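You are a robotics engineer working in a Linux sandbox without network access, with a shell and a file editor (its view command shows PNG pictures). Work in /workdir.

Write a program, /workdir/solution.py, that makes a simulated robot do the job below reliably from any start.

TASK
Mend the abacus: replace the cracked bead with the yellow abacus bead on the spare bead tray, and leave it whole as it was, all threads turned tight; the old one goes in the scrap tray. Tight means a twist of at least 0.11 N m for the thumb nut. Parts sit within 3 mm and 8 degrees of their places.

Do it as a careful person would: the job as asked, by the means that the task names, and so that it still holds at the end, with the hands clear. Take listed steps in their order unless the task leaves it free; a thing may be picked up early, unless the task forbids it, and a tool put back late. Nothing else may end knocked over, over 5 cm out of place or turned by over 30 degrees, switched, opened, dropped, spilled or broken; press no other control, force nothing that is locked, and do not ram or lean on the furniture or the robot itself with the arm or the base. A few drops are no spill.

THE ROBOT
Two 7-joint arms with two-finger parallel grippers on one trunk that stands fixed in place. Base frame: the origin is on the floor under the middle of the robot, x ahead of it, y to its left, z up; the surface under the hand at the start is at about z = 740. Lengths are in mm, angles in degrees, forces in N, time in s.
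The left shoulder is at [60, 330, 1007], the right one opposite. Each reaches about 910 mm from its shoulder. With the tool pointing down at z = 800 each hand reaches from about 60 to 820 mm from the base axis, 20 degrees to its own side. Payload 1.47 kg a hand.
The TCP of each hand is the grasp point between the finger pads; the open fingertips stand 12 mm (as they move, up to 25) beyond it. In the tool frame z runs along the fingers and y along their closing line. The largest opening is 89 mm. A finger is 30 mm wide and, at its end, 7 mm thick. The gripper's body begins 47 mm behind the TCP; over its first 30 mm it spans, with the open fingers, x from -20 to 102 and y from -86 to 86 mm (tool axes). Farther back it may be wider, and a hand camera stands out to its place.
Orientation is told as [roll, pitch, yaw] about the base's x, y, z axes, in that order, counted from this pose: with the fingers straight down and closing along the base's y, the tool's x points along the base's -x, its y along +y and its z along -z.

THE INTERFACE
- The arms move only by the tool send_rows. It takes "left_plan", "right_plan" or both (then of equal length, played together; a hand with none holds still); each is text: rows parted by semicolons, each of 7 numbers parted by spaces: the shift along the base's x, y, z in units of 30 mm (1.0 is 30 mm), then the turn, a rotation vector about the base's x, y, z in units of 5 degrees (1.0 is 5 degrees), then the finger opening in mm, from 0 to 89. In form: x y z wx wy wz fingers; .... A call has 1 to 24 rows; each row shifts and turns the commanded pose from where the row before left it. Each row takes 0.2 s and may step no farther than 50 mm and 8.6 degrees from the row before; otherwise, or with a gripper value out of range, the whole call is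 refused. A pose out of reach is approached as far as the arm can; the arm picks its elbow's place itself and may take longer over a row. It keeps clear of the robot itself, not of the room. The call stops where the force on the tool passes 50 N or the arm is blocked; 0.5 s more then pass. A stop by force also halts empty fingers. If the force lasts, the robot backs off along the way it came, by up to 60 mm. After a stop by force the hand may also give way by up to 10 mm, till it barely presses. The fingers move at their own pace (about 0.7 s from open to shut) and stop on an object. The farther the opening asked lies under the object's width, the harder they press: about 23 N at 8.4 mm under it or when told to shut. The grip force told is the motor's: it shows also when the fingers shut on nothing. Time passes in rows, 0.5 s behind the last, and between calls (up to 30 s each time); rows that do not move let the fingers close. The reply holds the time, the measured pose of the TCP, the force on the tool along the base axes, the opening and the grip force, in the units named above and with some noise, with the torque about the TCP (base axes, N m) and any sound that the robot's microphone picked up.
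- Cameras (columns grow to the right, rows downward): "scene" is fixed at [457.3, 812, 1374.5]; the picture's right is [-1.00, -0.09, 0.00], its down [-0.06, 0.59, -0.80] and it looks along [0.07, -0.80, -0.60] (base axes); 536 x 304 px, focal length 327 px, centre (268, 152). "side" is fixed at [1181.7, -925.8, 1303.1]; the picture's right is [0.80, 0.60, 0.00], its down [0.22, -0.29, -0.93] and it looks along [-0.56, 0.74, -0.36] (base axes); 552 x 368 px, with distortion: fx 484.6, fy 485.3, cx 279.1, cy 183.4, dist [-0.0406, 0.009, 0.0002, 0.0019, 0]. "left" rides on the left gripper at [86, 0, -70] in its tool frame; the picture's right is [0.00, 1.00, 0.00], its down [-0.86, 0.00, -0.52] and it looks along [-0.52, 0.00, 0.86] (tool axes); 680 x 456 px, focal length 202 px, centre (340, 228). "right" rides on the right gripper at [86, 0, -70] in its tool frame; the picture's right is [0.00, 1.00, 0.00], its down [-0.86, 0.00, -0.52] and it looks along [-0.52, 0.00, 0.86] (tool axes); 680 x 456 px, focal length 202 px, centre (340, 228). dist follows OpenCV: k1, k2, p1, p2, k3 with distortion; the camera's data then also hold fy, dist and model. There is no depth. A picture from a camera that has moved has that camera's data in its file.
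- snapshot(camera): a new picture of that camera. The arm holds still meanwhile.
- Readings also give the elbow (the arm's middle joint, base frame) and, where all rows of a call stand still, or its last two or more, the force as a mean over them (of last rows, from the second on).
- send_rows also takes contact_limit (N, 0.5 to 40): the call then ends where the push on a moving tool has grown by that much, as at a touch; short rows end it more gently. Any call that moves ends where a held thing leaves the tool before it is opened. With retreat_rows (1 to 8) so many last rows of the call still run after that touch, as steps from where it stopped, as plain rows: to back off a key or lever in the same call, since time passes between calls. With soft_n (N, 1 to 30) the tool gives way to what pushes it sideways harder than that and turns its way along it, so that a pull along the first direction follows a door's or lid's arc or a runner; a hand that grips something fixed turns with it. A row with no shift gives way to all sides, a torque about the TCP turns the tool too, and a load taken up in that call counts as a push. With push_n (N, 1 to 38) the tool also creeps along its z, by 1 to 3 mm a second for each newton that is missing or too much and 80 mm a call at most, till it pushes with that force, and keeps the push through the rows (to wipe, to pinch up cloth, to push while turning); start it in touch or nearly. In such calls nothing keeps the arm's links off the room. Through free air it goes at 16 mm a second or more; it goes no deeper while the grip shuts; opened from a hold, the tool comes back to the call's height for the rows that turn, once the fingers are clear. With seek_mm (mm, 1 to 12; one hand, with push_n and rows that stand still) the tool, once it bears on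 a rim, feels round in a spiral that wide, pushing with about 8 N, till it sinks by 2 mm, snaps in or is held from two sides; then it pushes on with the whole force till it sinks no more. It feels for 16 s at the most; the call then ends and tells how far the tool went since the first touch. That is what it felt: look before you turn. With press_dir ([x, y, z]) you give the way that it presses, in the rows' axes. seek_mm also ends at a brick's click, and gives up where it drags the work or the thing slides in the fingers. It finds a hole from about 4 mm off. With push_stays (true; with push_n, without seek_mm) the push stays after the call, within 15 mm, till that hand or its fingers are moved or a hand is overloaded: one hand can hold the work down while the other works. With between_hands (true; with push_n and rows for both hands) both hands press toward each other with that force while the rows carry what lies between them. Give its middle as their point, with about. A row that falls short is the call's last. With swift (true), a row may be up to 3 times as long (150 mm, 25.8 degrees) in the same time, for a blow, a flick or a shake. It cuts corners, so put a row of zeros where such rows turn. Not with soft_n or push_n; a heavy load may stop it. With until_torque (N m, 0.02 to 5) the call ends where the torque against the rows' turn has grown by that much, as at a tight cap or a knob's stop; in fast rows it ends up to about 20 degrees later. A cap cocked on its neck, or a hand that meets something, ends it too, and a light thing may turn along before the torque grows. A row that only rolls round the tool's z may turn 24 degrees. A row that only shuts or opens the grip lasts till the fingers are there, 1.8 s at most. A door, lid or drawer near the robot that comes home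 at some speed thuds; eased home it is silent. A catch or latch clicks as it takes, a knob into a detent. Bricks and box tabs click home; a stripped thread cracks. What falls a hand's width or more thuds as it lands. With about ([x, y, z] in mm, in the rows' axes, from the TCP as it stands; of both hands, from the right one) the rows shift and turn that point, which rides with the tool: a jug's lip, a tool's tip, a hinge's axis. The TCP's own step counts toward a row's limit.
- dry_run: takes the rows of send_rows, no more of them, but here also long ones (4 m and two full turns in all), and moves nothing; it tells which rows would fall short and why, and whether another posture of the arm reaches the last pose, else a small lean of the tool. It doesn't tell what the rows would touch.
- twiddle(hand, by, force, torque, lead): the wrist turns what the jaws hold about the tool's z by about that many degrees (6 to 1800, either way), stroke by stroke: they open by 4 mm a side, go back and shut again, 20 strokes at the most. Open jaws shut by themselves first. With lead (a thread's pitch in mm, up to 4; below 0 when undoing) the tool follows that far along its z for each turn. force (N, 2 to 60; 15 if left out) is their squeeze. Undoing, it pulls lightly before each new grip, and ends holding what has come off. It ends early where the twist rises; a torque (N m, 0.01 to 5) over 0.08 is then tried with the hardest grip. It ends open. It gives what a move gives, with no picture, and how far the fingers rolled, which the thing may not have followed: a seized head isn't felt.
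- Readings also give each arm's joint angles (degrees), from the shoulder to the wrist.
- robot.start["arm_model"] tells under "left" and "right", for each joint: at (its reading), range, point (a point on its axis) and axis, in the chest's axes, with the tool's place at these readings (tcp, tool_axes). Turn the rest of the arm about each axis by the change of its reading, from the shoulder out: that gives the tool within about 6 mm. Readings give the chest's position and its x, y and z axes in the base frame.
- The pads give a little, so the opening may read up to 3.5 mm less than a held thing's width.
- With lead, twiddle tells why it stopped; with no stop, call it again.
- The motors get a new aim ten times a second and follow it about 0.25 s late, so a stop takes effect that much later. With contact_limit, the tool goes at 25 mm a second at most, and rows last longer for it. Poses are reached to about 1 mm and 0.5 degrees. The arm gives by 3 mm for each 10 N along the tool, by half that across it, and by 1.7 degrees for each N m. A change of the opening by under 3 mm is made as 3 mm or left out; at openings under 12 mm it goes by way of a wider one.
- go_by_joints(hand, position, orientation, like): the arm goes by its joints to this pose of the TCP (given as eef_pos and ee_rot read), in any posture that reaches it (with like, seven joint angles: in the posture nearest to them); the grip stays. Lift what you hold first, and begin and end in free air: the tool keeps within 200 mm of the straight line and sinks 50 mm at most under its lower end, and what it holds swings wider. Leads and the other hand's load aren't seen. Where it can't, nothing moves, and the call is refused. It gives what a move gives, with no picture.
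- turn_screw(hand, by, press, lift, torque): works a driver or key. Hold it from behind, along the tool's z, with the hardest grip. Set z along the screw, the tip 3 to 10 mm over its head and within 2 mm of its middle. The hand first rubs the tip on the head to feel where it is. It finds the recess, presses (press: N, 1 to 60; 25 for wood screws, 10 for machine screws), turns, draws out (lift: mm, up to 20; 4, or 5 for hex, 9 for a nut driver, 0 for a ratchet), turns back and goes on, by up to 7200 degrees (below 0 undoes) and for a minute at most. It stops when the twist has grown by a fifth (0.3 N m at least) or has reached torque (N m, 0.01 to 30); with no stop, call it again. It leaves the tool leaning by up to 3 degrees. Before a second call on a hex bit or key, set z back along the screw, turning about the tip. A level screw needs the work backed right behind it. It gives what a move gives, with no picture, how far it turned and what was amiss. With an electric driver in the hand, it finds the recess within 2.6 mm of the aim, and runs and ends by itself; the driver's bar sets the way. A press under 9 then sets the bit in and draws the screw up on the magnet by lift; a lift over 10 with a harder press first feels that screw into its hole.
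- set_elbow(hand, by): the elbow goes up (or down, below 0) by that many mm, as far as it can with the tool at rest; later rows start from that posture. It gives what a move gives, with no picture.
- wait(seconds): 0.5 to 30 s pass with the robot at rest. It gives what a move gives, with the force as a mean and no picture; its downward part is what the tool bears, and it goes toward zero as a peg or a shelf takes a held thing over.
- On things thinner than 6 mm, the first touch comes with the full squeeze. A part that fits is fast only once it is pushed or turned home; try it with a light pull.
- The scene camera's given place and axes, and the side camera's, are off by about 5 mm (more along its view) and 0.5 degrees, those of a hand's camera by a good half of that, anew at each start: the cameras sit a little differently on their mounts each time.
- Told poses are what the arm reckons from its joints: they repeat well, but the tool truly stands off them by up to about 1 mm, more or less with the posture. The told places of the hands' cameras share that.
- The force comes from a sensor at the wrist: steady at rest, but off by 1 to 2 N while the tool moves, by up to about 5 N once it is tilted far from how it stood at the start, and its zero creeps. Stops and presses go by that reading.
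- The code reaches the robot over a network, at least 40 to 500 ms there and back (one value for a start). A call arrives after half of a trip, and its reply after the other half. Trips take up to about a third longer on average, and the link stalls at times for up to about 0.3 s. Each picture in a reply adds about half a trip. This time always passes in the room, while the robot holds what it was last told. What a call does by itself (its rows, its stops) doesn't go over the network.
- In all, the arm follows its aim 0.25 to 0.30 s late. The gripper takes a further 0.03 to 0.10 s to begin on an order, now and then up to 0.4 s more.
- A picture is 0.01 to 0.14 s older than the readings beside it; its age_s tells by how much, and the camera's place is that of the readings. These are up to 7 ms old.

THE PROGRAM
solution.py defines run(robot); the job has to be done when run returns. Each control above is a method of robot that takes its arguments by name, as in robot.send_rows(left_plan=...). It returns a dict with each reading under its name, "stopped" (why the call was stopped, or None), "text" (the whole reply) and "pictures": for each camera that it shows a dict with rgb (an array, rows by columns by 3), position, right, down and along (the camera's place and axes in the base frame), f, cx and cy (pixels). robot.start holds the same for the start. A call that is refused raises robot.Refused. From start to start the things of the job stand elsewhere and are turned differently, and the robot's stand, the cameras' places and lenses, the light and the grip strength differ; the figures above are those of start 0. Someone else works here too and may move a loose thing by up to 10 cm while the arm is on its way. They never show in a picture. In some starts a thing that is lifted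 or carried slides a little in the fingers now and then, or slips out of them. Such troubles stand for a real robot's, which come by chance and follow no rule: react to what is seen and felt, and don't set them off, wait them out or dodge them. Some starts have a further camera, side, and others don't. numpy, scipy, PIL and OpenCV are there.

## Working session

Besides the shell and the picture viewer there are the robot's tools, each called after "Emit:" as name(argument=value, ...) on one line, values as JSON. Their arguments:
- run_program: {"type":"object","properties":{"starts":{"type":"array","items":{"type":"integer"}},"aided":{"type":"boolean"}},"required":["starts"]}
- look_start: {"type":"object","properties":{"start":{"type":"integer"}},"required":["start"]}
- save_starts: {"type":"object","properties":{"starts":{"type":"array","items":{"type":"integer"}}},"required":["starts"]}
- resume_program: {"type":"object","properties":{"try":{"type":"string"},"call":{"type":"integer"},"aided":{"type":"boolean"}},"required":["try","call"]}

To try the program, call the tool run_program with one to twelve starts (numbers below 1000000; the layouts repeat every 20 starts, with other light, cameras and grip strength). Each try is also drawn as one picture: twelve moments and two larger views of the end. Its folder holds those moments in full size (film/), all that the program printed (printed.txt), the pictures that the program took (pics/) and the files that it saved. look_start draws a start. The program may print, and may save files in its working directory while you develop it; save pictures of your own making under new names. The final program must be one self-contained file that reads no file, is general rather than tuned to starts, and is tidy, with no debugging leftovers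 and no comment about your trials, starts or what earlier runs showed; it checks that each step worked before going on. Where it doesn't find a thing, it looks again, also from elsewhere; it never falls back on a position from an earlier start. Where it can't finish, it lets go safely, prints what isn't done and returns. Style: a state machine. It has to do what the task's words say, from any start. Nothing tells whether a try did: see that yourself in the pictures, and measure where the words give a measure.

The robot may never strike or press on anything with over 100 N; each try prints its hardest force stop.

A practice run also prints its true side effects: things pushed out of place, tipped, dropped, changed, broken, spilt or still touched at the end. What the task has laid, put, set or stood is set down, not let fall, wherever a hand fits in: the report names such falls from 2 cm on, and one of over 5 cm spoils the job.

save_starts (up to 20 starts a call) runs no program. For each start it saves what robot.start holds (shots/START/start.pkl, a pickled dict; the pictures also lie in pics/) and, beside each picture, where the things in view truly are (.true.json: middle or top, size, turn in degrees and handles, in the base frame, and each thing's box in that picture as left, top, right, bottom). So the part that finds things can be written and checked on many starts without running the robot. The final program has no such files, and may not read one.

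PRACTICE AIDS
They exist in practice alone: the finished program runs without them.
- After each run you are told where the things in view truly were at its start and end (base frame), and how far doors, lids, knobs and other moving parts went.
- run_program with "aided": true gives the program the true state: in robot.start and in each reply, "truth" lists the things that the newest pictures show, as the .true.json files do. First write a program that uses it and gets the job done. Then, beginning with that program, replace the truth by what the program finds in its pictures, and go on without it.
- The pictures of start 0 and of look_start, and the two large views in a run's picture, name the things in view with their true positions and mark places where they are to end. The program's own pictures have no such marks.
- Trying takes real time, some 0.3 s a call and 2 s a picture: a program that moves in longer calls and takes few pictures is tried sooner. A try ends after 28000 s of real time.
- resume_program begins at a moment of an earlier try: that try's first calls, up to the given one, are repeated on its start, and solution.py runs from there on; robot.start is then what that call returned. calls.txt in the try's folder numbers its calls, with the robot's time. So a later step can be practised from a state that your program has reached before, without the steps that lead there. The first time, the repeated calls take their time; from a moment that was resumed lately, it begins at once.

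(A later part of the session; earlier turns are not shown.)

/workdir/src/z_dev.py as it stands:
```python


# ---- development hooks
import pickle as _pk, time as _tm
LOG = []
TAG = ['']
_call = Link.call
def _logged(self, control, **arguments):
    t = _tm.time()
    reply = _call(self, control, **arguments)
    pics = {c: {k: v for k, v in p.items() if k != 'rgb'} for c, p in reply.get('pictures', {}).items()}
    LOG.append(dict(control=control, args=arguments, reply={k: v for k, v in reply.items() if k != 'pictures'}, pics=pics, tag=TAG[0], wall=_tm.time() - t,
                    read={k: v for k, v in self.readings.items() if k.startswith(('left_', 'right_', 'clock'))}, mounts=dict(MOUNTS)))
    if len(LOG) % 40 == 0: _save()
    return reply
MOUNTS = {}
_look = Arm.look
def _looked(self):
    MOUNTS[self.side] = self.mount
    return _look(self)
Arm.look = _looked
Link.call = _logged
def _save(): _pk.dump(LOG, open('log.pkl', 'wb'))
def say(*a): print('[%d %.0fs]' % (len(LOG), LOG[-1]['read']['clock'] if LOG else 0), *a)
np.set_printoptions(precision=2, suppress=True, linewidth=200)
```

View /workdir/v/a.png

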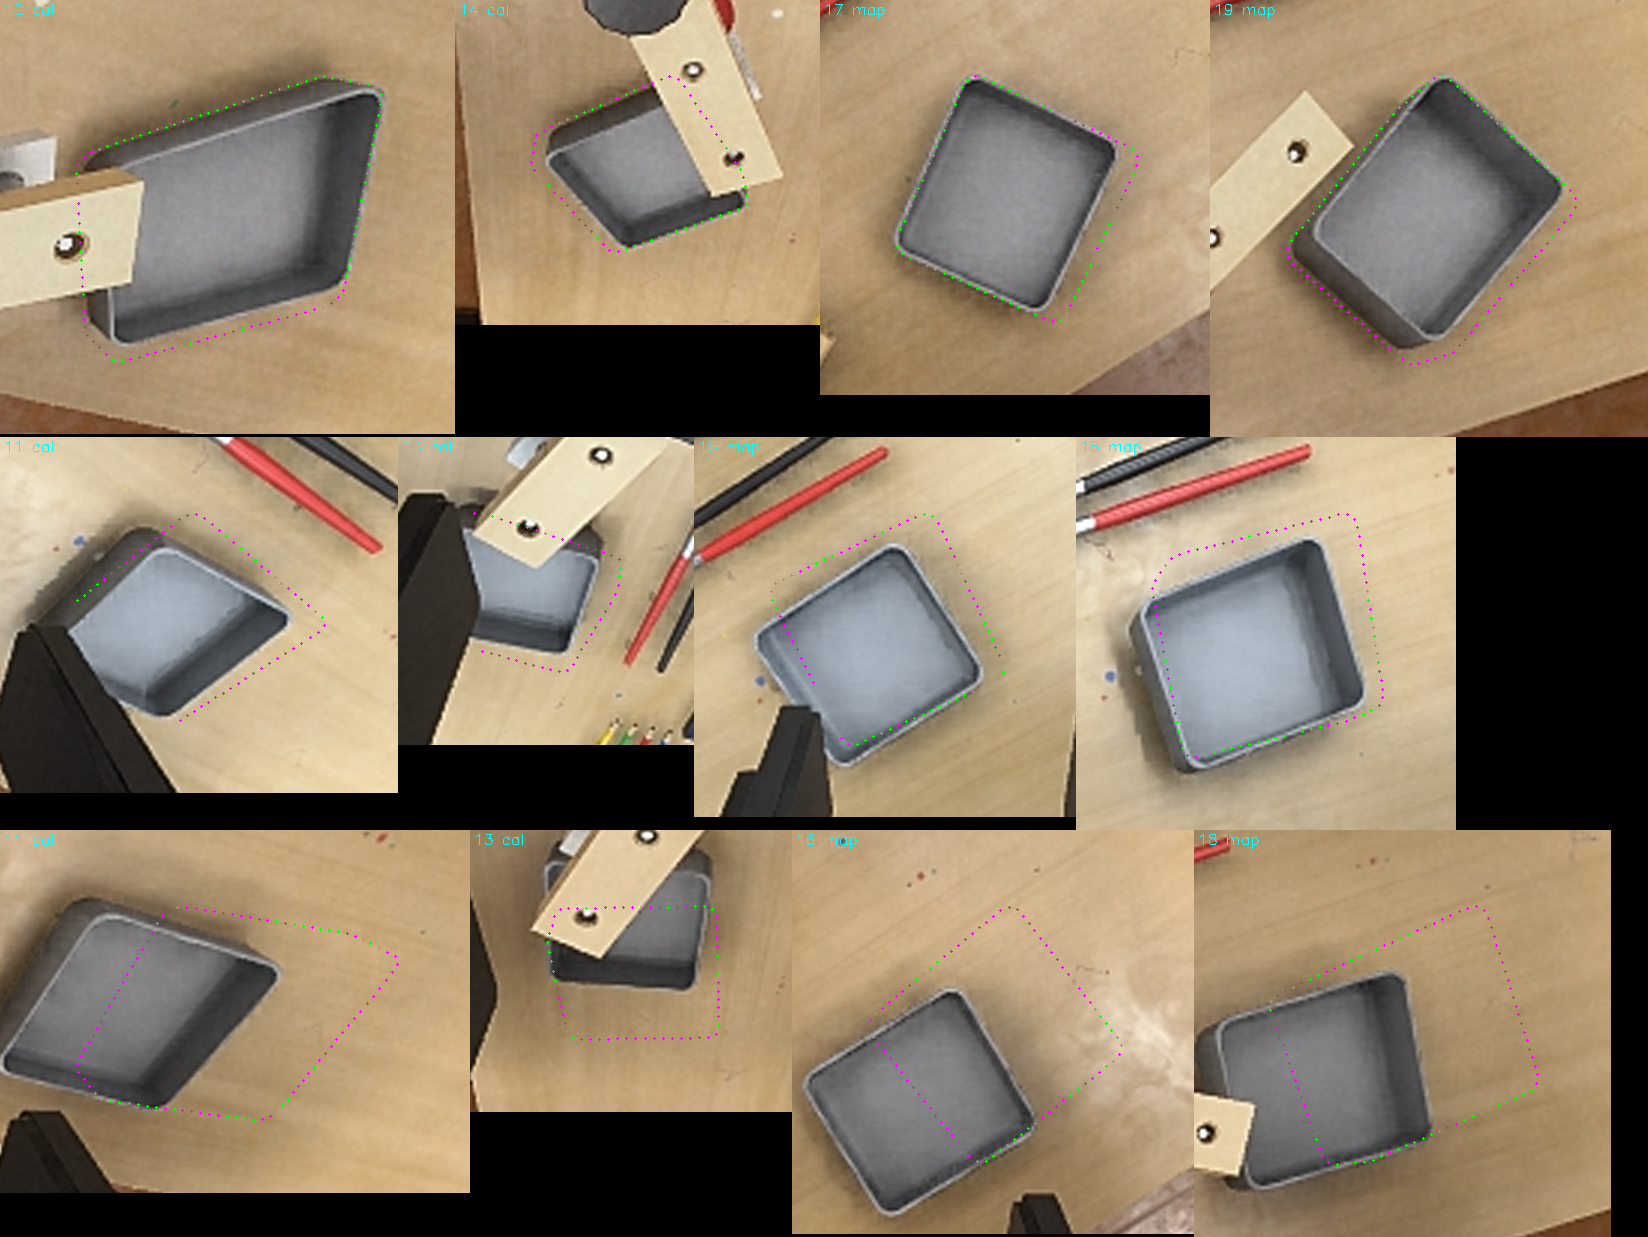

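```bash
cd /workdir && ls && ls src runs && cat mk.sh && cat src/a_geom.py src/b_view.py
```

```text
dev.py
e1.py
e2.py
e3.py
e4.py
e5.py
e6.py
e7.py
lib0.py
m1.py
mk.sh
mont.py
ortho.py
pics
runs
shots
shots.py
solution.py
src
start0
summ.py
t1.py
t2.py
t3.py
t4.py
t5.py
t6.py
v
x1.py
runs:
002_start0
003_start0
004_start0
005_start0
006_start0
007_start0
008_start10
009_start16
009_start17
010_start20
010_start21
010_start22
010_start23
010_start24
010_start25
010_start26
010_start27
010_start28
010_start29

src:
a_geom.py
b_view.py
c_find.py
e_arm.py
z_dev.py
cat src/[a-y]_*.py src/z_dev.py $1 > solution.py
"""Mend the abacus: take it apart, swap the cracked bead for the spare one, and put it together again.

Lengths are in mm, angles in degrees, forces in N.  The abacus has its own frame: the origin lies on the
table under the middle rod, y runs along the row of rods towards the blue beads, z points up.
"""
from functools import cached_property

import cv2
import numpy as np
from scipy.spatial import ConvexHull
from scipy.spatial.transform import Rotation

TABLE = 740.0
UP = np.array([0.0, 0.0, 1.0])


# ---------------------------------------------------------------- geometry

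def wrap(angle, period=360.0):
    return (angle + period / 2) % period - period / 2


def turn(rotvec):
    return Rotation.from_rotvec(rotvec, degrees=True).as_matrix()


def towards(angle):
    return np.array([np.cos(np.radians(angle)), np.sin(np.radians(angle)), 0.0])


def bearing(vector):
    return np.degrees(np.arctan2(vector[1], vector[0]))


def at_height(point, z):
    return np.array([point[0], point[1], z], float)


def apart(a, b):
    """Distance as seen from above."""
    return float(np.hypot(a[0] - b[0], a[1] - b[1]))


class Pose:
    """A rigid placement: origin p and axes R."""

    def __init__(self, p, R=np.eye(3)):
        self.p, self.R = np.array(p, float), R

    @staticmethod
    def upright(p, yaw=0.0):
        return Pose(p, turn([0, 0, yaw]))

    def __call__(self, points):
        return np.asarray(points, float) @ self.R.T + self.p

    def __mul__(self, other):
        return Pose(self(other.p), self.R @ other.R)

    def inverse(self):
        return Pose(-self.p @ self.R, self.R.T)

    def nudged(self, step):
        """Shifted along and turned about its own axes."""
        return self * Pose(step[:3], turn(step[3:]))

    def shifted(self, vector):
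        return Pose(self.p + vector, self.R)

    @property
    def yaw(self):
        return bearing(self.R[:, 0])

    @property
    def lean(self):
        return np.degrees(np.arccos(np.clip(self.R[2, 2], -1, 1)))


# ---------------------------------------------------------------- shapes

class Solid:
    """A convex piece of a model.  Its outline is looked for by its colour, its lines by any contrast."""

    def __init__(self, corners, colour=None, lines=(), coarse=None):
        self.corners, self.colour, self.lines = np.array(corners, float), colour, list(lines)
        hull = ConvexHull(self.corners if coarse is None else coarse)
        self.planes = np.unique(hull.equations.round(5), axis=0)


def circle(radius, y, z, count=36):
    angle = np.arange(count) * 2 * np.pi / count
    return np.column_stack([radius * np.cos(angle), y + radius * np.sin(angle), np.full(count, z)])


def box_corners(xs, ys, zs):
    return np.array([(x, y, z) for x in xs for y in ys for z in zs], float)


def lathe(profile, y=0.0, z=0.0, colour='any'):
    """A round solid from (radius, height) pairs."""
    fine, coarse = (np.vstack([circle(r, y, z + h, count) for r, h in profile]) for count in (36, 12))
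    return Solid(fine, colour, coarse=coarse)


def block(width, length, foot, top, holes=()):
    """A box with round holes (y, radius) in its top."""
    corners = box_corners((-width / 2, width / 2), (-length / 2, length / 2), (foot, top))
    lines = [corners[[i, i | bit]] for i in range(8) for bit in (1, 2, 4) if not i & bit]
    lines += [circle(radius, y, top, 24)[np.arange(25) % 24] for y, radius in holes]
    return Solid(corners, lines=lines)


ROD_PITCH, POST_Y = 50.0, 94.0
BEAD_HEIGHT, BAR_HEIGHT, NUT_HEIGHT = 18.0, 12.0, 25.0
BASE_TOP, BEAM_SEAT, RAIL_SEAT, ROD_TIP, THREAD_TIP = 24.0, 114.0, 158.0, 169.0, 182.0
BEAD_PROFILE = [(8, 0), (17.9, 5.2), (17.9, 12.8), (8, 18)]


def bead_shape(colour, y=0.0, z=0.0):
    return [lathe(BEAD_PROFILE, y, z, colour)]


def bar_shape(rod_hole, post_hole, z=0.0):
    holes = [(y, rod_hole) for y in (-ROD_PITCH, 0, ROD_PITCH)] + [(y, post_hole) for y in (-POST_Y, POST_Y)]
    return [block(28, 220, z, z + BAR_HEIGHT, holes)]


def nut_shape(z=0.0):
    return [lathe([(8.5, 0), (8.5, 13)], 0, z), lathe([(13.7, 13), (13.7, NUT_HEIGHT)], 0, z)]


def frame_shape():
    """What is never taken off the abacus."""
    solids = [block(79.4, 219.4, 0, 22.4)]
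    for y in (-POST_Y, POST_Y):
        solids.append(lathe([(8.7, BASE_TOP), (8.7, BEAM_SEAT)], y))
        solids.append(lathe([(5.4, BEAM_SEAT), (5.4, RAIL_SEAT)], y))
        solids.append(lathe([(3, RAIL_SEAT), (3, ROD_TIP - 3), (1.6, ROD_TIP - 1)], y))
    for y, colour, count, tip in ((ROD_PITCH, 'blue', 4, ROD_TIP), (0, 'yellow', 3, THREAD_TIP),
                                  (-ROD_PITCH, 'green', 4, ROD_TIP)):
        solids.append(lathe([(2.9, BASE_TOP), (2.9, tip - 2), (1.7, tip)], y))
        for level in range(count):
            solids += bead_shape(colour, y, BASE_TOP + level * BEAD_HEIGHT)
    return solids


def fingertip(gap):
    """How far the fingertips stand beyond the TCP."""
    return float(np.interp(gap, [0, 28, 36, 45, 50, 60, 89], [24.6, 25.2, 24.9, 23.9, 23.2, 21.4, 12.4]))


def hand_shape(gap):
    """The fingers, their links and the palm, in the tool frame."""
    tip, half = fingertip(gap), gap / 2
    solids = [Solid(box_corners((-38, 38), (-65, 65), (-150, -52)))]
    for side in (-1, 1):
        solids.append(Solid(np.vstack([box_corners((-16, 16), (half, half + 9), (tip,)),
                                       box_corners((-16, 16), (half, half + 14), (tip - 45,))]) * [1, side, 1]))
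        solids.append(Solid(np.vstack([box_corners((-16, 16), (half + 2, half + 22), (tip - 40,)),
                                       box_corners((-16, 16), (half, half + 42), (-55,))]) * [1, side, 1]))
    return solids


# ---------------------------------------------------------------- pictures

def ramp(value, low, high):
    return np.clip((value - low) / (high - low), 0, 1)


def sample(image, pixels, outside=0.0):
    flat = np.clip(pixels.reshape(-1, 2), -9, 9999).astype(np.float32)
    count = len(flat)
    flat = np.vstack([flat, np.zeros((-count % 512 or 512 * (not count), 2), np.float32)]).reshape(-1, 512, 2)
    values = cv2.remap(image, flat, None, cv2.INTER_LINEAR, borderMode=cv2.BORDER_CONSTANT, borderValue=outside)
    return values.reshape(-1, *image.shape[2:])[:count].reshape(pixels.shape[:-1] + image.shape[2:])


def hidden_by(planes, eye, points, margin):
    """Which points have this convex solid, grown by margin, between themselves and the eye."""
    start = planes[:, :3] @ eye + planes[:, 3] - np.reshape(margin, (-1, 1))
    slope = (points - eye) @ planes[:, :3].T
    slope[np.abs(slope) < 1e-9] = 1e-9
    cross = -start / slope
    enter = np.where(slope < 0, cross, 0).max(axis=1)
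    leave = np.where(slope > 0, cross, 1).min(axis=1)
    return enter < np.minimum(leave, 1)


class View:
    """A picture and its camera.  That of a hand also knows the tool, and how the camera sits on its mount."""

    def __init__(self, picture, mount=np.zeros(6), tool=None, gap=89.0):
        self.rgb = cv2.GaussianBlur(np.asarray(picture['rgb'], np.float32), (0, 0), 0.6)
        self.told = Pose(picture['position'], np.column_stack([picture[k] for k in ('right', 'down', 'along')]))
        self.focal = np.array([picture['f'], picture.get('fy', picture['f'])], float)
        self.centre = np.array([picture['cx'], picture['cy']], float) - 0.5
        self.dist = picture.get('dist')
        self.mount, self.tool, self.gap = mount, tool, gap
        self.colours = {}

    @property
    def camera(self):
        return self.told.nudged(self.mount)

    @cached_property
    def hand(self):
        return hand_shape(self.gap) if self.tool is not None else []

    def project(self, points, camera=None):
        """Pixels of points; what lies behind the camera lands outside the picture."""
        local = (camera or self.camera).inverse()(points)
        plane = local[..., :2] / np.maximum(local[..., 2:], 1.0)
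        seen = (local[..., 2:] > 5) & (np.abs(plane).max(axis=-1, keepdims=True) < 2.5)
        if self.dist is not None:
            k1, k2, p1, p2 = self.dist[:4]
            x, y = plane[..., 0], plane[..., 1]
            r2 = x * x + y * y
            radial = 1 + k1 * r2 + k2 * r2 * r2
            plane = np.stack([x * radial + 2 * p1 * x * y + p2 * (r2 + 2 * x * x),
                              y * radial + p1 * (r2 + 2 * y * y) + 2 * p2 * x * y], axis=-1)
        return np.where(seen, self.centre + self.focal * plane, -999.0)

    def inside(self, pixels, border=1):
        height, width = self.rgb.shape[:2]
        return (pixels.min(axis=-1) > border) & (pixels[..., 0] < width - 1 - border) \
            & (pixels[..., 1] < height - 1 - border)

    def colour(self, name):
        """How much each pixel looks like that colour, from 0 to 1."""
        if name not in self.colours:
            r, g, b = cv2.split(self.rgb + 4)
            top, low = np.maximum(np.maximum(r, g), b), np.minimum(np.minimum(r, g), b)
            self.colours[name] = {
                'red': lambda: ramp(r / np.maximum(g, b), 1.6, 2.2),
                'green': lambda: ramp(g / np.maximum(r, b), 1.08, 1.35),
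                'blue': lambda: ramp(b / np.maximum(r, g), 1.1, 1.45),
                'yellow': lambda: ramp(g / b, 1.8, 2.5) * ramp(g / r, 0.6, 0.7) * ramp(g / r, 1.1, 1.0),
                'black': lambda: ramp(top, 130, 70) * ramp(top / low, 1.9, 1.5),
                'grey': lambda: ramp(top / low, 1.4, 1.2) * ramp(top, 40, 70),
            }[name]().astype(np.float32)
        return self.colours[name]


# ---------------------------------------------------------------- fitting models to edges

def along_line(points, pixels, spacing=3.0):
    """Evenly spaced points on a polyline, with its normals in the picture."""
    steps = np.diff(pixels, axis=0)
    lengths = np.linalg.norm(steps, axis=1) + 1e-9
    ends = np.cumsum(lengths)
    count = int(ends[-1] / spacing)
    marks = (np.arange(count) + 0.5) * ends[-1] / max(count, 1)
    i = np.searchsorted(ends, marks)
    share = 1 - (ends[i] - marks) / lengths[i]
    return points[i] + share[:, None] * (points[i + 1] - points[i]), steps[i, ::-1] * [1, -1] / lengths[i, None]


class Edges:
    """The visible edge points of a placed model, and the picture's edges that run beside them."""
    STEP = 0.5

    def __init__(self, view, shape, pose, span, covers=()):
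        self.view = view
        self.points, self.normals, owners = self.outline(shape, pose)
        eye, world = view.camera.p, pose(self.points)
        self.pixels = view.project(world)
        keep = view.inside(self.pixels, 4)
        others = list(covers) + ([(view.hand, view.tool)] if view.hand else [])
        for solids, placement in [(shape, pose)] + others:
            local = placement.inverse()
            for index, solid in enumerate(solids):
                margin = np.where(owners[keep] == index, -0.3, 0.6) if solids is shape else 1.5
                keep[keep] = ~hidden_by(solid.planes, local(eye), local(world[keep]), margin)
        self.points, self.normals, self.pixels = self.points[keep], self.normals[keep], self.pixels[keep]
        self.owners = owners[keep]
        self.offsets = np.arange(-span - 0.5, span + 0.6, self.STEP)
        self.contrast, self.strength = self.profiles(np.array([str(solid.colour) for solid in shape])[self.owners])

    def outline(self, shape, pose):
        found = [(np.zeros((0, 3)), np.zeros((0, 2)), np.zeros(0, int))]
        for index, solid in enumerate(shape):
            lines = solid.lines
            if solid.colour:
                pixels = self.view.project(pose(solid.corners))
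                hull = cv2.convexHull(pixels.astype(np.float32), returnPoints=False).ravel()
                lines = [solid.corners[np.append(hull, hull[0])]] if pixels.min() > -900 else []
            for line in lines:
                if len(line) == 2:
                    line = np.linspace(line[0], line[1], 12)
                pixels = self.view.project(pose(line))
                seen = pixels[:, 0] > -900
                if seen.sum() > 1:
                    points, normals = along_line(line[seen], pixels[seen])
                    found.append((points, normals, np.full(len(points), index)))
        return (np.concatenate(column) for column in zip(*found))

    def profiles(self, colours):
        """The contrast across each edge point, and how much it speaks for the model's edge (0 to 1)."""
        tangents = self.normals[:, ::-1] * [1, -1]
        across = lambda offsets: self.pixels[:, None] + offsets[:, None] * self.normals[:, None]
        slope = sum(sample(self.view.rgb, across(self.offsets + 0.5) + side * tangents[:, None])
                    - sample(self.view.rgb, across(self.offsets - 0.5) + side * tangents[:, None])
                    for side in (-1, 0, 1)) / 3
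        contrast = np.linalg.norm(slope, axis=-1) * self.view.inside(across(self.offsets), 2)
        strength = contrast ** 2 / (contrast ** 2 + 8.0 ** 2)
        for name in set(colours) - {'any', 'None'}:
            mine, image = colours == name, self.view.colour(name)
            drop = sample(image, across(self.offsets - 2)[mine]) - sample(image, across(self.offsets + 2)[mine])
            strength[mine] *= ramp(drop, 0.1, 0.4)
        return contrast, strength

    def moved(self, pose, camera=None):
        """How far the edge points lie off their first places, across the edges, with the model at pose."""
        return ((self.view.project(pose(self.points), camera) - self.pixels) * self.normals).sum(axis=1)

    @cached_property
    def peaks(self):
        """Offsets and strengths of the ridges of contrast."""
        left, mid, right = self.contrast[:, :-2], self.contrast[:, 1:-1], self.contrast[:, 2:]
        ridge = (mid >= left) & (mid > right)
        shift = 0.5 * (right - left) / np.where(ridge, 2 * mid - left - right, 1e9)
        sharp = mid / np.maximum(self.contrast.max(axis=1, keepdims=True), 1e-6)
        return self.offsets[1:-1] + self.STEP * shift, self.strength[:, 1:-1] * ridge * np.sqrt(sharp)

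    def nearest(self, moved, width):
        """The likeliest picture edge for each point: how far off it lies, and its weight."""
        offsets, strength = self.peaks
        miss = offsets - moved[:, None]
        weight = strength / (1 + (miss / width) ** 2) ** 2
        best = np.arange(len(moved)), weight.argmax(axis=1)
        return miss[best], weight[best]

    def agreement(self):
        """For each point, whether the picture has an edge there."""
        miss, weight = self.nearest(np.zeros(len(self.points)), 1.0)
        return (np.abs(miss) < 1.0) & (weight > 0.12)


def capture(views, shape, pose, reach, swing, covers=()):
    """The best of all poses within reach (mm) and swing (degrees) of the given one."""
    radius = max(np.abs(solid.corners[:, :2]).max() for solid in shape)
    shifts = np.linspace(-reach, reach, 21)
    grid = np.stack(np.meshgrid(shifts, shifts, np.linspace(-swing, swing, 13 if swing else 1)), -1).reshape(-1, 3)
    score = np.zeros(len(grid))
    for view in views:
        scale = view.focal[0] / max(np.linalg.norm(view.camera.p - pose.p) - 150, 90)
        edges = Edges(view, shape, pose, int(min(30, 3 + scale * (reach + radius * np.radians(swing)))), covers)
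        rates = np.array([edges.moved(pose.nudged(np.eye(6)[axis])) for axis in (0, 1, 5)])
        offsets, strength = edges.peaks
        if not len(offsets):
            continue
        spread = max(1.5, scale * reach / 10) / Edges.STEP
        ridges = cv2.GaussianBlur(strength.astype(np.float32), (0, 0), spread, sigmaY=1e-3)
        bins = np.rint((grid @ rates - edges.offsets[1]) / Edges.STEP).astype(int)
        score += ridges[np.arange(len(ridges)), np.clip(bins, 0, ridges.shape[1] - 1)].sum(axis=1)
    best = grid[score.argmax()]
    return pose.nudged([best[0], best[1], 0, 0, 0, best[2]])


def settle(edge_sets, place, doubt, start=None, widths=(2.0, 1.5, 1.0, 0.7, 0.5, 0.5)):
    """Robust least squares over the edge points.  place(values, view) gives the model's pose and the camera's;
    doubt is the spread that the values are expected to have round zero."""
    values = np.zeros(len(doubt)) if start is None else np.array(start, float)
    free = np.flatnonzero(doubt)
    for width in widths:
        normal, gradient = np.diag(4.0 / doubt[free] ** 2), -4.0 * values[free] / doubt[free] ** 2
        for edges in edge_sets:
            moved = edges.moved(*place(values, edges.view))
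            rates = np.array([edges.moved(*place(values + 0.01 * np.eye(len(values))[axis], edges.view)) - moved
                              for axis in free]) / 0.01
            miss, weight = edges.nearest(moved, width)
            normal += (rates * weight) @ rates.T
            gradient += (rates * weight) @ miss
        values[free] += np.linalg.solve(normal, gradient)
    return values


def fit(views, shape, pose, doubt, covers=()):
    """Refine a pose that is nearly right.  Also tells what share of the model's edges the pictures show."""
    values, doubt = np.zeros(6), np.array(doubt, float)
    for span in (5, 3):
        edge_sets = [Edges(view, shape, pose.nudged(values), span, covers) for view in views]
        values = settle(edge_sets, lambda step, view: (pose.nudged(step), None), doubt, values)
    pose = pose.nudged(values)
    return pose, support(views, shape, pose, covers)


def support(views, shape, pose, covers=()):
    agree = np.concatenate([Edges(view, shape, pose, 2, covers).agreement() for view in views])
    return agree.sum() / max(len(agree), 8)


def calibrate(views, shape, pose):
    """Find how a hand's camera sits on its mount, from several views of one thing.  None if they disagree."""
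    own = [fit([view], shape, capture([view], shape, pose, 8, 3), (5, 5, 3, 1, 1, 3)) for view in views]
    edge_sets = [Edges(view, shape, found, 2) for view, (found, share) in zip(views, own) if share > 0.5]
    if len(edge_sets) < 4:
        return None
    place = lambda values, view: (pose.nudged(values[:6]), view.told.nudged(values[6:]))
    doubt = np.array([20, 20, 2, 0, 0, 10, 4, 4, 4, 0.6, 0.6, 0.6])
    values = settle(edge_sets, place, doubt, widths=(20, 10, 5, 3, 2, 1, 0.7))
    for _ in range(2):
        for view in views:
            view.mount = values[6:]
        values = settle([Edges(view, shape, pose.nudged(values[:6]), 3) for view in views], place, doubt, values)
    pose = pose.nudged(values[:6])
    if min(support([view], shape, pose) for view in views) < 0.5:
        return None
    return values[6:], pose
```

```bash
cd /workdir && cat src/c_find.py src/e_arm.py src/z_dev.py x1.py dev.py
```

```text
# ---------------------------------------------------------------- finding things

class Grid:
    """Cells on the table, as a picture whose columns follow x and whose rows follow y."""

    def __init__(self, xs, ys, cell):
        self.origin, self.cell = np.array([xs[0], ys[0]], float), cell
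        self.xy = np.stack(np.meshgrid(np.arange(*xs, cell), np.arange(*ys, cell)), axis=-1).astype(float)

    @staticmethod
    def around(point, reach, cell):
        return Grid((point[0] - reach, point[0] + reach), (point[1] - reach, point[1] + reach), cell)

    def points(self, z):
        return np.dstack([self.xy, np.full(self.xy.shape[:2], z)])

    def read(self, layer, points, outside=0.0):
        return sample(layer, (np.asarray(points)[..., :2] - self.origin) / self.cell, outside)

    def slid(self, layer, vector):
        """What the layer holds at that offset from each cell."""
        return self.read(layer, self.xy + vector[:2])

    def best(self, score, z):
        return at_height(self.xy.reshape(-1, 2)[score.argmax()], z)


def search_abacus(views):
    """Rough poses of the abacus, the likeliest first, from its three coloured stacks of beads."""
    grid = Grid((150, 950), (-550, 550), 5.0)
    stacks = {}
    for colour, levels in (('blue', (35, 60, 85)), ('yellow', (35, 50, 70)), ('green', (35, 60, 85))):
        stacks[colour] = [cv2.GaussianBlur(np.mean([sample(view.colour(colour), view.project(grid.points(TABLE + z)))
                                                    for z in levels], axis=0), (0, 0), 1.5) for view in views]
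    best, best_yaw = np.zeros(grid.xy.shape[:2], np.float32), np.zeros(grid.xy.shape[:2])
    for yaw in np.arange(-180, 180, 5.0):
        step = towards(yaw + 90) * ROD_PITCH
        score = 0
        for blue, yellow, green in zip(*stacks.values()):
            score = score + np.cbrt(np.maximum(grid.slid(blue, step) - blue / 2, 0) * yellow
                                    * np.maximum(grid.slid(green, -step) - green / 2, 0))
        best_yaw[score > best] = yaw
        best = np.maximum(best, score)
    poses = []
    while len(poses) < 3 and best.max() > 0.12:
        point = grid.best(best, TABLE)
        poses.append(Pose.upright(point, best_yaw.flat[best.argmax()]))
        best[np.linalg.norm(grid.xy - point[:2], axis=-1) < 60] = 0
    return poses


# ---------------------------------------------------------------- the arms

class Setback(Exception):
    """A step went wrong; it may be tried again."""


class Slipped(Setback):
    """The held part has left the fingers."""


SHOULDERS = {'left': np.array([60.0, 330.0, 1007.0]), 'right': np.array([60.0, -330.0, 1007.0])}
TRAVEL = TABLE + 245


def tool_axes(heading, tilt=0.0):
    """The hand's camera sits on the side of the heading; tilt leans the fingertips that way."""
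    return turn([0, 0, heading]) @ turn([0, -tilt, 0]) @ np.diag([1.0, -1.0, -1.0])


def spare_reach(side, point, heading=0.0, tilt=0.0):
    """How much farther the arm could stretch with its TCP there."""
    axis = tool_axes(heading, tilt)[:, 2]
    wrist = np.asarray(point) - 247 * axis - SHOULDERS[side]
    along = wrist @ axis
    across = np.linalg.norm(wrist - along[..., None] * axis, axis=-1)
    return 649 - np.hypot(along, across - 76)


class Link:
    """The robot and its newest readings."""

    def __init__(self, robot):
        self.robot, self.readings = robot, dict(robot.start)

    def call(self, control, **arguments):
        try:
            reply = getattr(self.robot, control)(**arguments)
        except self.robot.Refused as refusal:
            raise Setback(f'{control} was refused: {refusal}')
        self.readings.update(reply)
        return reply


class Arm:
    """One arm.  Rows are relative, so it keeps track of the pose that the robot was last told: its aim."""

    def __init__(self, link, side):
        self.link, self.side = link, side
        self.grip, self.load_width = 89.0, None
        self.mount, self.calibrated = np.zeros(6), False
        self.aim = self.pose

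    def read(self, name):
        return np.array(self.link.readings[f'{self.side}_{name}'], float)

    @property
    def pose(self):
        axes = Rotation.from_euler('xyz', self.read('ee_rot'), degrees=True).as_matrix()
        return Pose(self.read('eef_pos'), axes @ np.diag([-1.0, 1.0, -1.0]))

    @property
    def gap(self):
        return float(self.read('finger_gap'))

    @property
    def heading(self):
        """Not wrapped: it tells how far the wrist is wound."""
        wound = self.facing(self.aim.p) + self.read('joint angles')[6] * np.sign(SHOULDERS[self.side][1])
        return wound + wrap(bearing(self.aim.R[:, 1]) + 90 - wound)

    @property
    def tilt(self):
        return np.degrees(np.arcsin(self.aim.R[2, 0]))

    def facing(self, point):
        return bearing(np.asarray(point) - SHOULDERS[self.side])

    def unwound(self, heading, point):
        """That heading, as the wrist best takes it at that point."""
        return self.facing(point) + wrap(heading - self.facing(point))

    def reaches(self, point, heading=0.0, tilt=0.0):
        return spare_reach(self.side, point, heading, tilt) > 12

    def within_reach(self, point, heading, tilt=0.0):
        """That point, or the nearest one towards the shoulder that the arm reaches."""
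        point = np.array(point, float)
        while not self.reaches(point, heading, tilt) and apart(point, SHOULDERS[self.side]) > 300:
            point -= 5 * towards(self.facing(point))
        return point

    def send(self, rows, **options):
        plan = ';'.join(' '.join(f'{value:.5f}' for value in (*(shift / 30), *(rotvec / 5), self.grip))
                        for shift, rotvec in rows)
        stopped = self.link.call('send_rows', **{f'{self.side}_plan': plan}, **options)['stopped']
        if self.load_width and (self.gap < self.load_width - 5 or 'left the' in (stopped or '')):
            self.aim, self.load_width = self.pose, None
            raise Slipped('the part slipped out of the fingers')
        return stopped

    def drive(self, point=None, heading=None, tilt=None, step=35.0, turn_step=8.0, **options):
        """Send a straight move; tells why it was stopped, or None."""
        start, angles = self.aim, np.array([self.heading, self.tilt])
        shift = np.zeros(3) if point is None else np.asarray(point, float) - start.p
        swing = np.array([0 if heading is None else heading - angles[0], 0 if tilt is None else tilt - angles[1]])
        count = int(np.ceil(max(1, np.linalg.norm(shift) / step, np.linalg.norm(swing) / turn_step)))
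        axes = [start.R] + [tool_axes(*(angles + swing * (i + 1) / count)) if swing.any() else start.R
                            for i in range(count)]
        rows = [(shift / count, Rotation.from_matrix(b @ a.T).as_rotvec(degrees=True)) for a, b in zip(axes, axes[1:])]
        for first in range(0, count, 24):
            stopped = self.send(rows[first:first + 24], **options)
            if stopped:
                self.aim = self.pose
                if "row's line" in stopped and shift.any() and not swing.any():
                    self.aim = start.shifted(shift * ((self.pose.p - start.p) @ shift) / (shift @ shift))
                return stopped
        self.aim = Pose(start.p + shift, axes[-1])
        return None

    def move(self, point=None, heading=None, tilt=None, step=35.0):
        """A move through free air, which has to arrive."""
        stopped = self.drive(point, heading, tilt, step)
        miss = self.pose.p - self.aim.p
        twist = Rotation.from_matrix(self.pose.R @ self.aim.R.T).as_rotvec(degrees=True)
        if stopped or np.linalg.norm(miss) > 3 or np.linalg.norm(twist) > 2:
            self.aim = self.pose
            raise Setback(f'the {self.side} arm did not get there: {stopped or "out of reach"}')
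        self.aim = Pose(self.aim.p + 0.3 * miss, turn(0.3 * twist) @ self.aim.R)

    def feel(self, point, limit=3.0, step=4.5):
        """A slow move that ends at a touch; tells whether it touched."""
        touched = self.drive(point, step=step, contact_limit=limit) is not None
        if not touched and np.linalg.norm(self.pose.p - self.aim.p) > 4:
            self.aim = self.pose
            raise Setback(f'the {self.side} arm fell short')
        return touched

    def fingers(self, opening):
        self.grip, self.load_width = float(opening), None
        self.send([(np.zeros(3), np.zeros(3))])

    def travel(self, point, heading, tilt=0.0):
        """Go to a point by way of a height that clears the abacus."""
        height = max(TRAVEL, point[2])
        if self.aim.p[2] < TRAVEL - 3:
            self.move(self.within_reach(at_height(self.aim.p, TRAVEL), self.heading, self.tilt))
        self.move(self.within_reach(at_height(point, height), heading, tilt), heading, tilt)
        if np.linalg.norm(self.aim.p - point) > 2:
            self.move(point)

    def square_up(self, point):
        """Take the posture with the elbow above the line from the shoulder to the hand."""
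        if self.aim.p[2] < 1060:
            self.move(self.within_reach(at_height(self.aim.p, 1070), self.heading, self.tilt))
        facing = self.facing(point)
        point = self.within_reach(at_height(point, 1070), facing) - 30 * towards(facing)
        self.link.call('go_by_joints', hand=self.side, position=point.tolist(), orientation=[0, 0, wrap(facing + 180)],
                       like=[-facing * np.sign(SHOULDERS[self.side][1]), 20, 0, 90, 0, 70, 0])
        self.aim = self.pose

    def rest(self):
        self.travel(np.array([330, SHOULDERS[self.side][1] * 1.35, 1070]), self.heading, self.tilt)

    def look(self):
        picture = self.link.call('snapshot', camera=self.side)['pictures'][self.side]
        return View(picture, self.mount, self.pose, self.gap)


# ---- development hooks
import pickle as _pk, time as _tm
LOG = []
TAG = ['']
_call = Link.call
def _logged(self, control, **arguments):
    t = _tm.time()
    reply = _call(self, control, **arguments)
    pics = {c: {k: v for k, v in p.items() if k != 'rgb'} for c, p in reply.get('pictures', {}).items()}
    LOG.append(dict(control=control, args=arguments, reply={k: v for k, v in reply.items() if k != 'pictures'}, pics=pics, tag=TAG[0], wall=_tm.time() - t,
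                    read={k: v for k, v in self.readings.items() if k.startswith(('left_', 'right_', 'clock'))}, mounts=dict(MOUNTS)))
    if len(LOG) % 40 == 0: _save()
    return reply
MOUNTS = {}
_look = Arm.look
def _looked(self):
    MOUNTS[self.side] = self.mount
    return _look(self)
Arm.look = _looked
Link.call = _logged
def _save(): _pk.dump(LOG, open('log.pkl', 'wb'))
def say(*a): print('[%d %.0fs]' % (len(LOG), LOG[-1]['read']['clock'] if LOG else 0), *a)
np.set_printoptions(precision=2, suppress=True, linewidth=200)
FULL=frame_shape()+bead_shape('yellow',0,78)+bar_shape(4.3,7,BEAM_SEAT)+sum([bead_shape('red',y,126) for y in(-50,0,50)],[])+bar_shape(3.6,3.6,RAIL_SEAT)+nut_shape(170)
def run(robot):
    t0=_tm.time()
    link=Link(robot); L=Arm(link,'left'); R=Arm(link,'right')
    views=[View(p) for p in robot.start['pictures'].values()]
    pose=search_abacus(views)[0]
    R.move(at_height(R.aim.p,max(1070,R.aim.p[2]))); R.rest()
    L.square_up(pose.p)
    f=L.facing(pose.p)
    L.move(L.within_reach(at_height(pose.p,1040),f,15),f,15)
    TAG[0]='first'; v=L.look()
    p=capture([v],FULL,pose,25,6); p=capture([v],FULL,p,6,2); pose,s=fit([v],FULL,p,(5,5,1,0,0,3)); say('first',pose.p,pose.yaw,s)
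    V=[v]
    for dh,z,tilt in((-125,1000,0),(-45,985,35),(45,985,0),(125,1000,0)):
        L.move(L.within_reach(at_height(pose.p,z),f+dh,tilt),f+dh,tilt); TAG[0]='cal'; V.append(L.look())
    r=calibrate(V,FULL,pose)
    if r: L.mount,pose=r; say('cal',L.mount,pose.p,pose.yaw)
    else: say('cal failed')
    L.fingers(50)
    for y in(-170,120,400,600):
        P=np.array([pose.p[0]-40 if y<0 else 500,y,1060.]); h=L.facing(P)*0.7
        L.move(L.within_reach(P,h,25),h,25); TAG[0]='map'; L.look()
    for k in LOG:
        if k['control']=='send_rows': pass
    say('wall',_tm.time()-t0, L.read('joint angles')); _save()
import pickle,glob,json,os,sys,time
import numpy as np, cv2
exec(compile(''.join(open(f).read() for f in sorted(glob.glob('/workdir/src/[a-y]_*.py'))),'all','exec'))
def toolpose(rd,h):
    return Pose(rd[h+'_eef_pos'],Rotation.from_euler('xyz',rd[h+'_ee_rot'],degrees=True).as_matrix()@np.diag([-1.,1,-1]))
def load(run,mount=np.zeros(6)):
    out=[]
    for s in pickle.load(open(f'/workdir/runs/{run}/shots.pkl','rb')):
        h=s['cam']; v=View(s['pic'],mount,toolpose(s['read'],h),s['read'][h+'_finger_gap']) if h in('left','right') else View(s['pic'])
        v.tag=s['tag']; v.read=s['read']; v.raw=s['pic']['rgb']; out.append(v)
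    return out
def overlay(v,items,sc=3,pad=25,box=None,hand=False,text=''):
    im=cv2.resize(np.ascontiguousarray(getattr(v,'raw',v.rgb.astype('u1'))),None,fx=sc,fy=sc,interpolation=cv2.INTER_CUBIC); P=[]
    for it in items:
        e=Edges(v,it[0],it[1],2,*it[2:]); ok=e.agreement() if len(e.points) else []
        for p,o in zip(e.pixels,ok):
            cv2.circle(im,tuple(int(round(a)) for a in (p+.5)*sc-.5),1,(0,255,0) if o else (255,0,255),-1)
        P.append(e.pixels)
    if hand:
        for s in v.hand:
            px=v.project(v.tool(np.vstack([np.linspace(a,b,8) for a in s.corners for b in s.corners]))); px=px[px[:,0]>-900]
            if len(px): cv2.polylines(im,[cv2.convexHull(((px+.5)*sc).astype('i4'))],True,(0,255,255),1)
    if box is None:
        P=np.vstack(P); 
        box=(max(0,P[:,0].min()-pad),max(0,P[:,1].min()-pad),P[:,0].max()+pad,P[:,1].max()+pad) if len(P) else (0,0,680,456)
    l,t,r,b=[int(a*sc) for a in box]; im=im[t:b,l:r].copy()
    cv2.putText(im,getattr(v,'tag','')+' '+text,(3,14),0,0.5,(0,255,255),1); return im
def sheet(ims,width=1900,name='a'):
    rows=[[]]; w=0
    for i in ims:
        i=i[:,:width]
        if w+i.shape[1]>width: rows.append([]); w=0
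        rows[-1].append(i); w+=i.shape[1]
    H=[max(i.shape[0] for i in r) for r in rows]; W=np.zeros((sum(H),max(sum(i.shape[1] for i in r) for r in rows),3),'u1'); y=0
    for r,h in zip(rows,H):
        x=0
        for i in r: W[y:y+i.shape[0],x:x+i.shape[1]]=i if i.ndim==3 else i[...,None]; x+=i.shape[1]
        y+=h
    cv2.imwrite(f'/workdir/v/{name}.png',W[...,::-1])
def truth_abacus(rd):
    t=[t for t in rd['truth'] if t['name']=='abacus base'][0]
    return Pose.upright([*t['centre'][:2],740],t['yaw']+90)
np.set_printoptions(precision=2,suppress=True,linewidth=200)
def start_views(s):
    d=pickle.load(open(f'/workdir/shots/{s}/start.pkl','rb')); out={}
    for c,p in d['pictures'].items():
        v=View(p,np.zeros(6),toolpose(d,c),89) if c in('left','right') else View(p); v.raw=p['rgb']; v.tag=f'{s}{c}'; out[c]=v
    T=[t for f in glob.glob(f'/workdir/shots/{s}/pics/*.true.json') for t in json.load(open(f))['things']]
    return out,T
FULL=frame_shape()+bead_shape('yellow',0,78)+bar_shape(4.3,7,BEAM_SEAT)+sum([bead_shape('red',y,126) for y in(-50,0,50)],[])+bar_shape(3.6,3.6,RAIL_SEAT)+nut_shape(170)
def readlog(run): return pickle.load(open(f'/workdir/runs/{run}/log.pkl','rb'))
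def logviews(run,tags=None,mount=None):
    L=readlog(run); F=sorted(glob.glob(f'/workdir/runs/{run}/pics/*.json'),key=lambda f:int(os.path.basename(f).split('_')[0])); M={}
    for f in F:
        j=json.load(open(f)); M[(tuple(np.round(j['position'],1)),j.get('age_s'))]=f[:-4]+'png'
    out=[]
    for n,k in enumerate(L):
        if k['control']!='snapshot' or (tags and not any(t in k['tag'] for t in tags)): continue
        for c,p in k['pics'].items():
            f=M.get((tuple(np.round(p['position'],1)),p.get('age_s')))
            if f is None: continue
            rgb=cv2.imread(f)[...,::-1]; p={**p,'rgb':rgb}
            v=View(p,k['mounts'].get(c,np.zeros(6)) if mount is None else mount,toolpose(k['read'],c),k['read'][c+'_finger_gap']) if c in('left','right') else View(p)
            v.raw=rgb; v.tag=f"{n+1} {k['tag']}"; v.read=k['read']; v.n=n+1; out.append(v)
    return out
```

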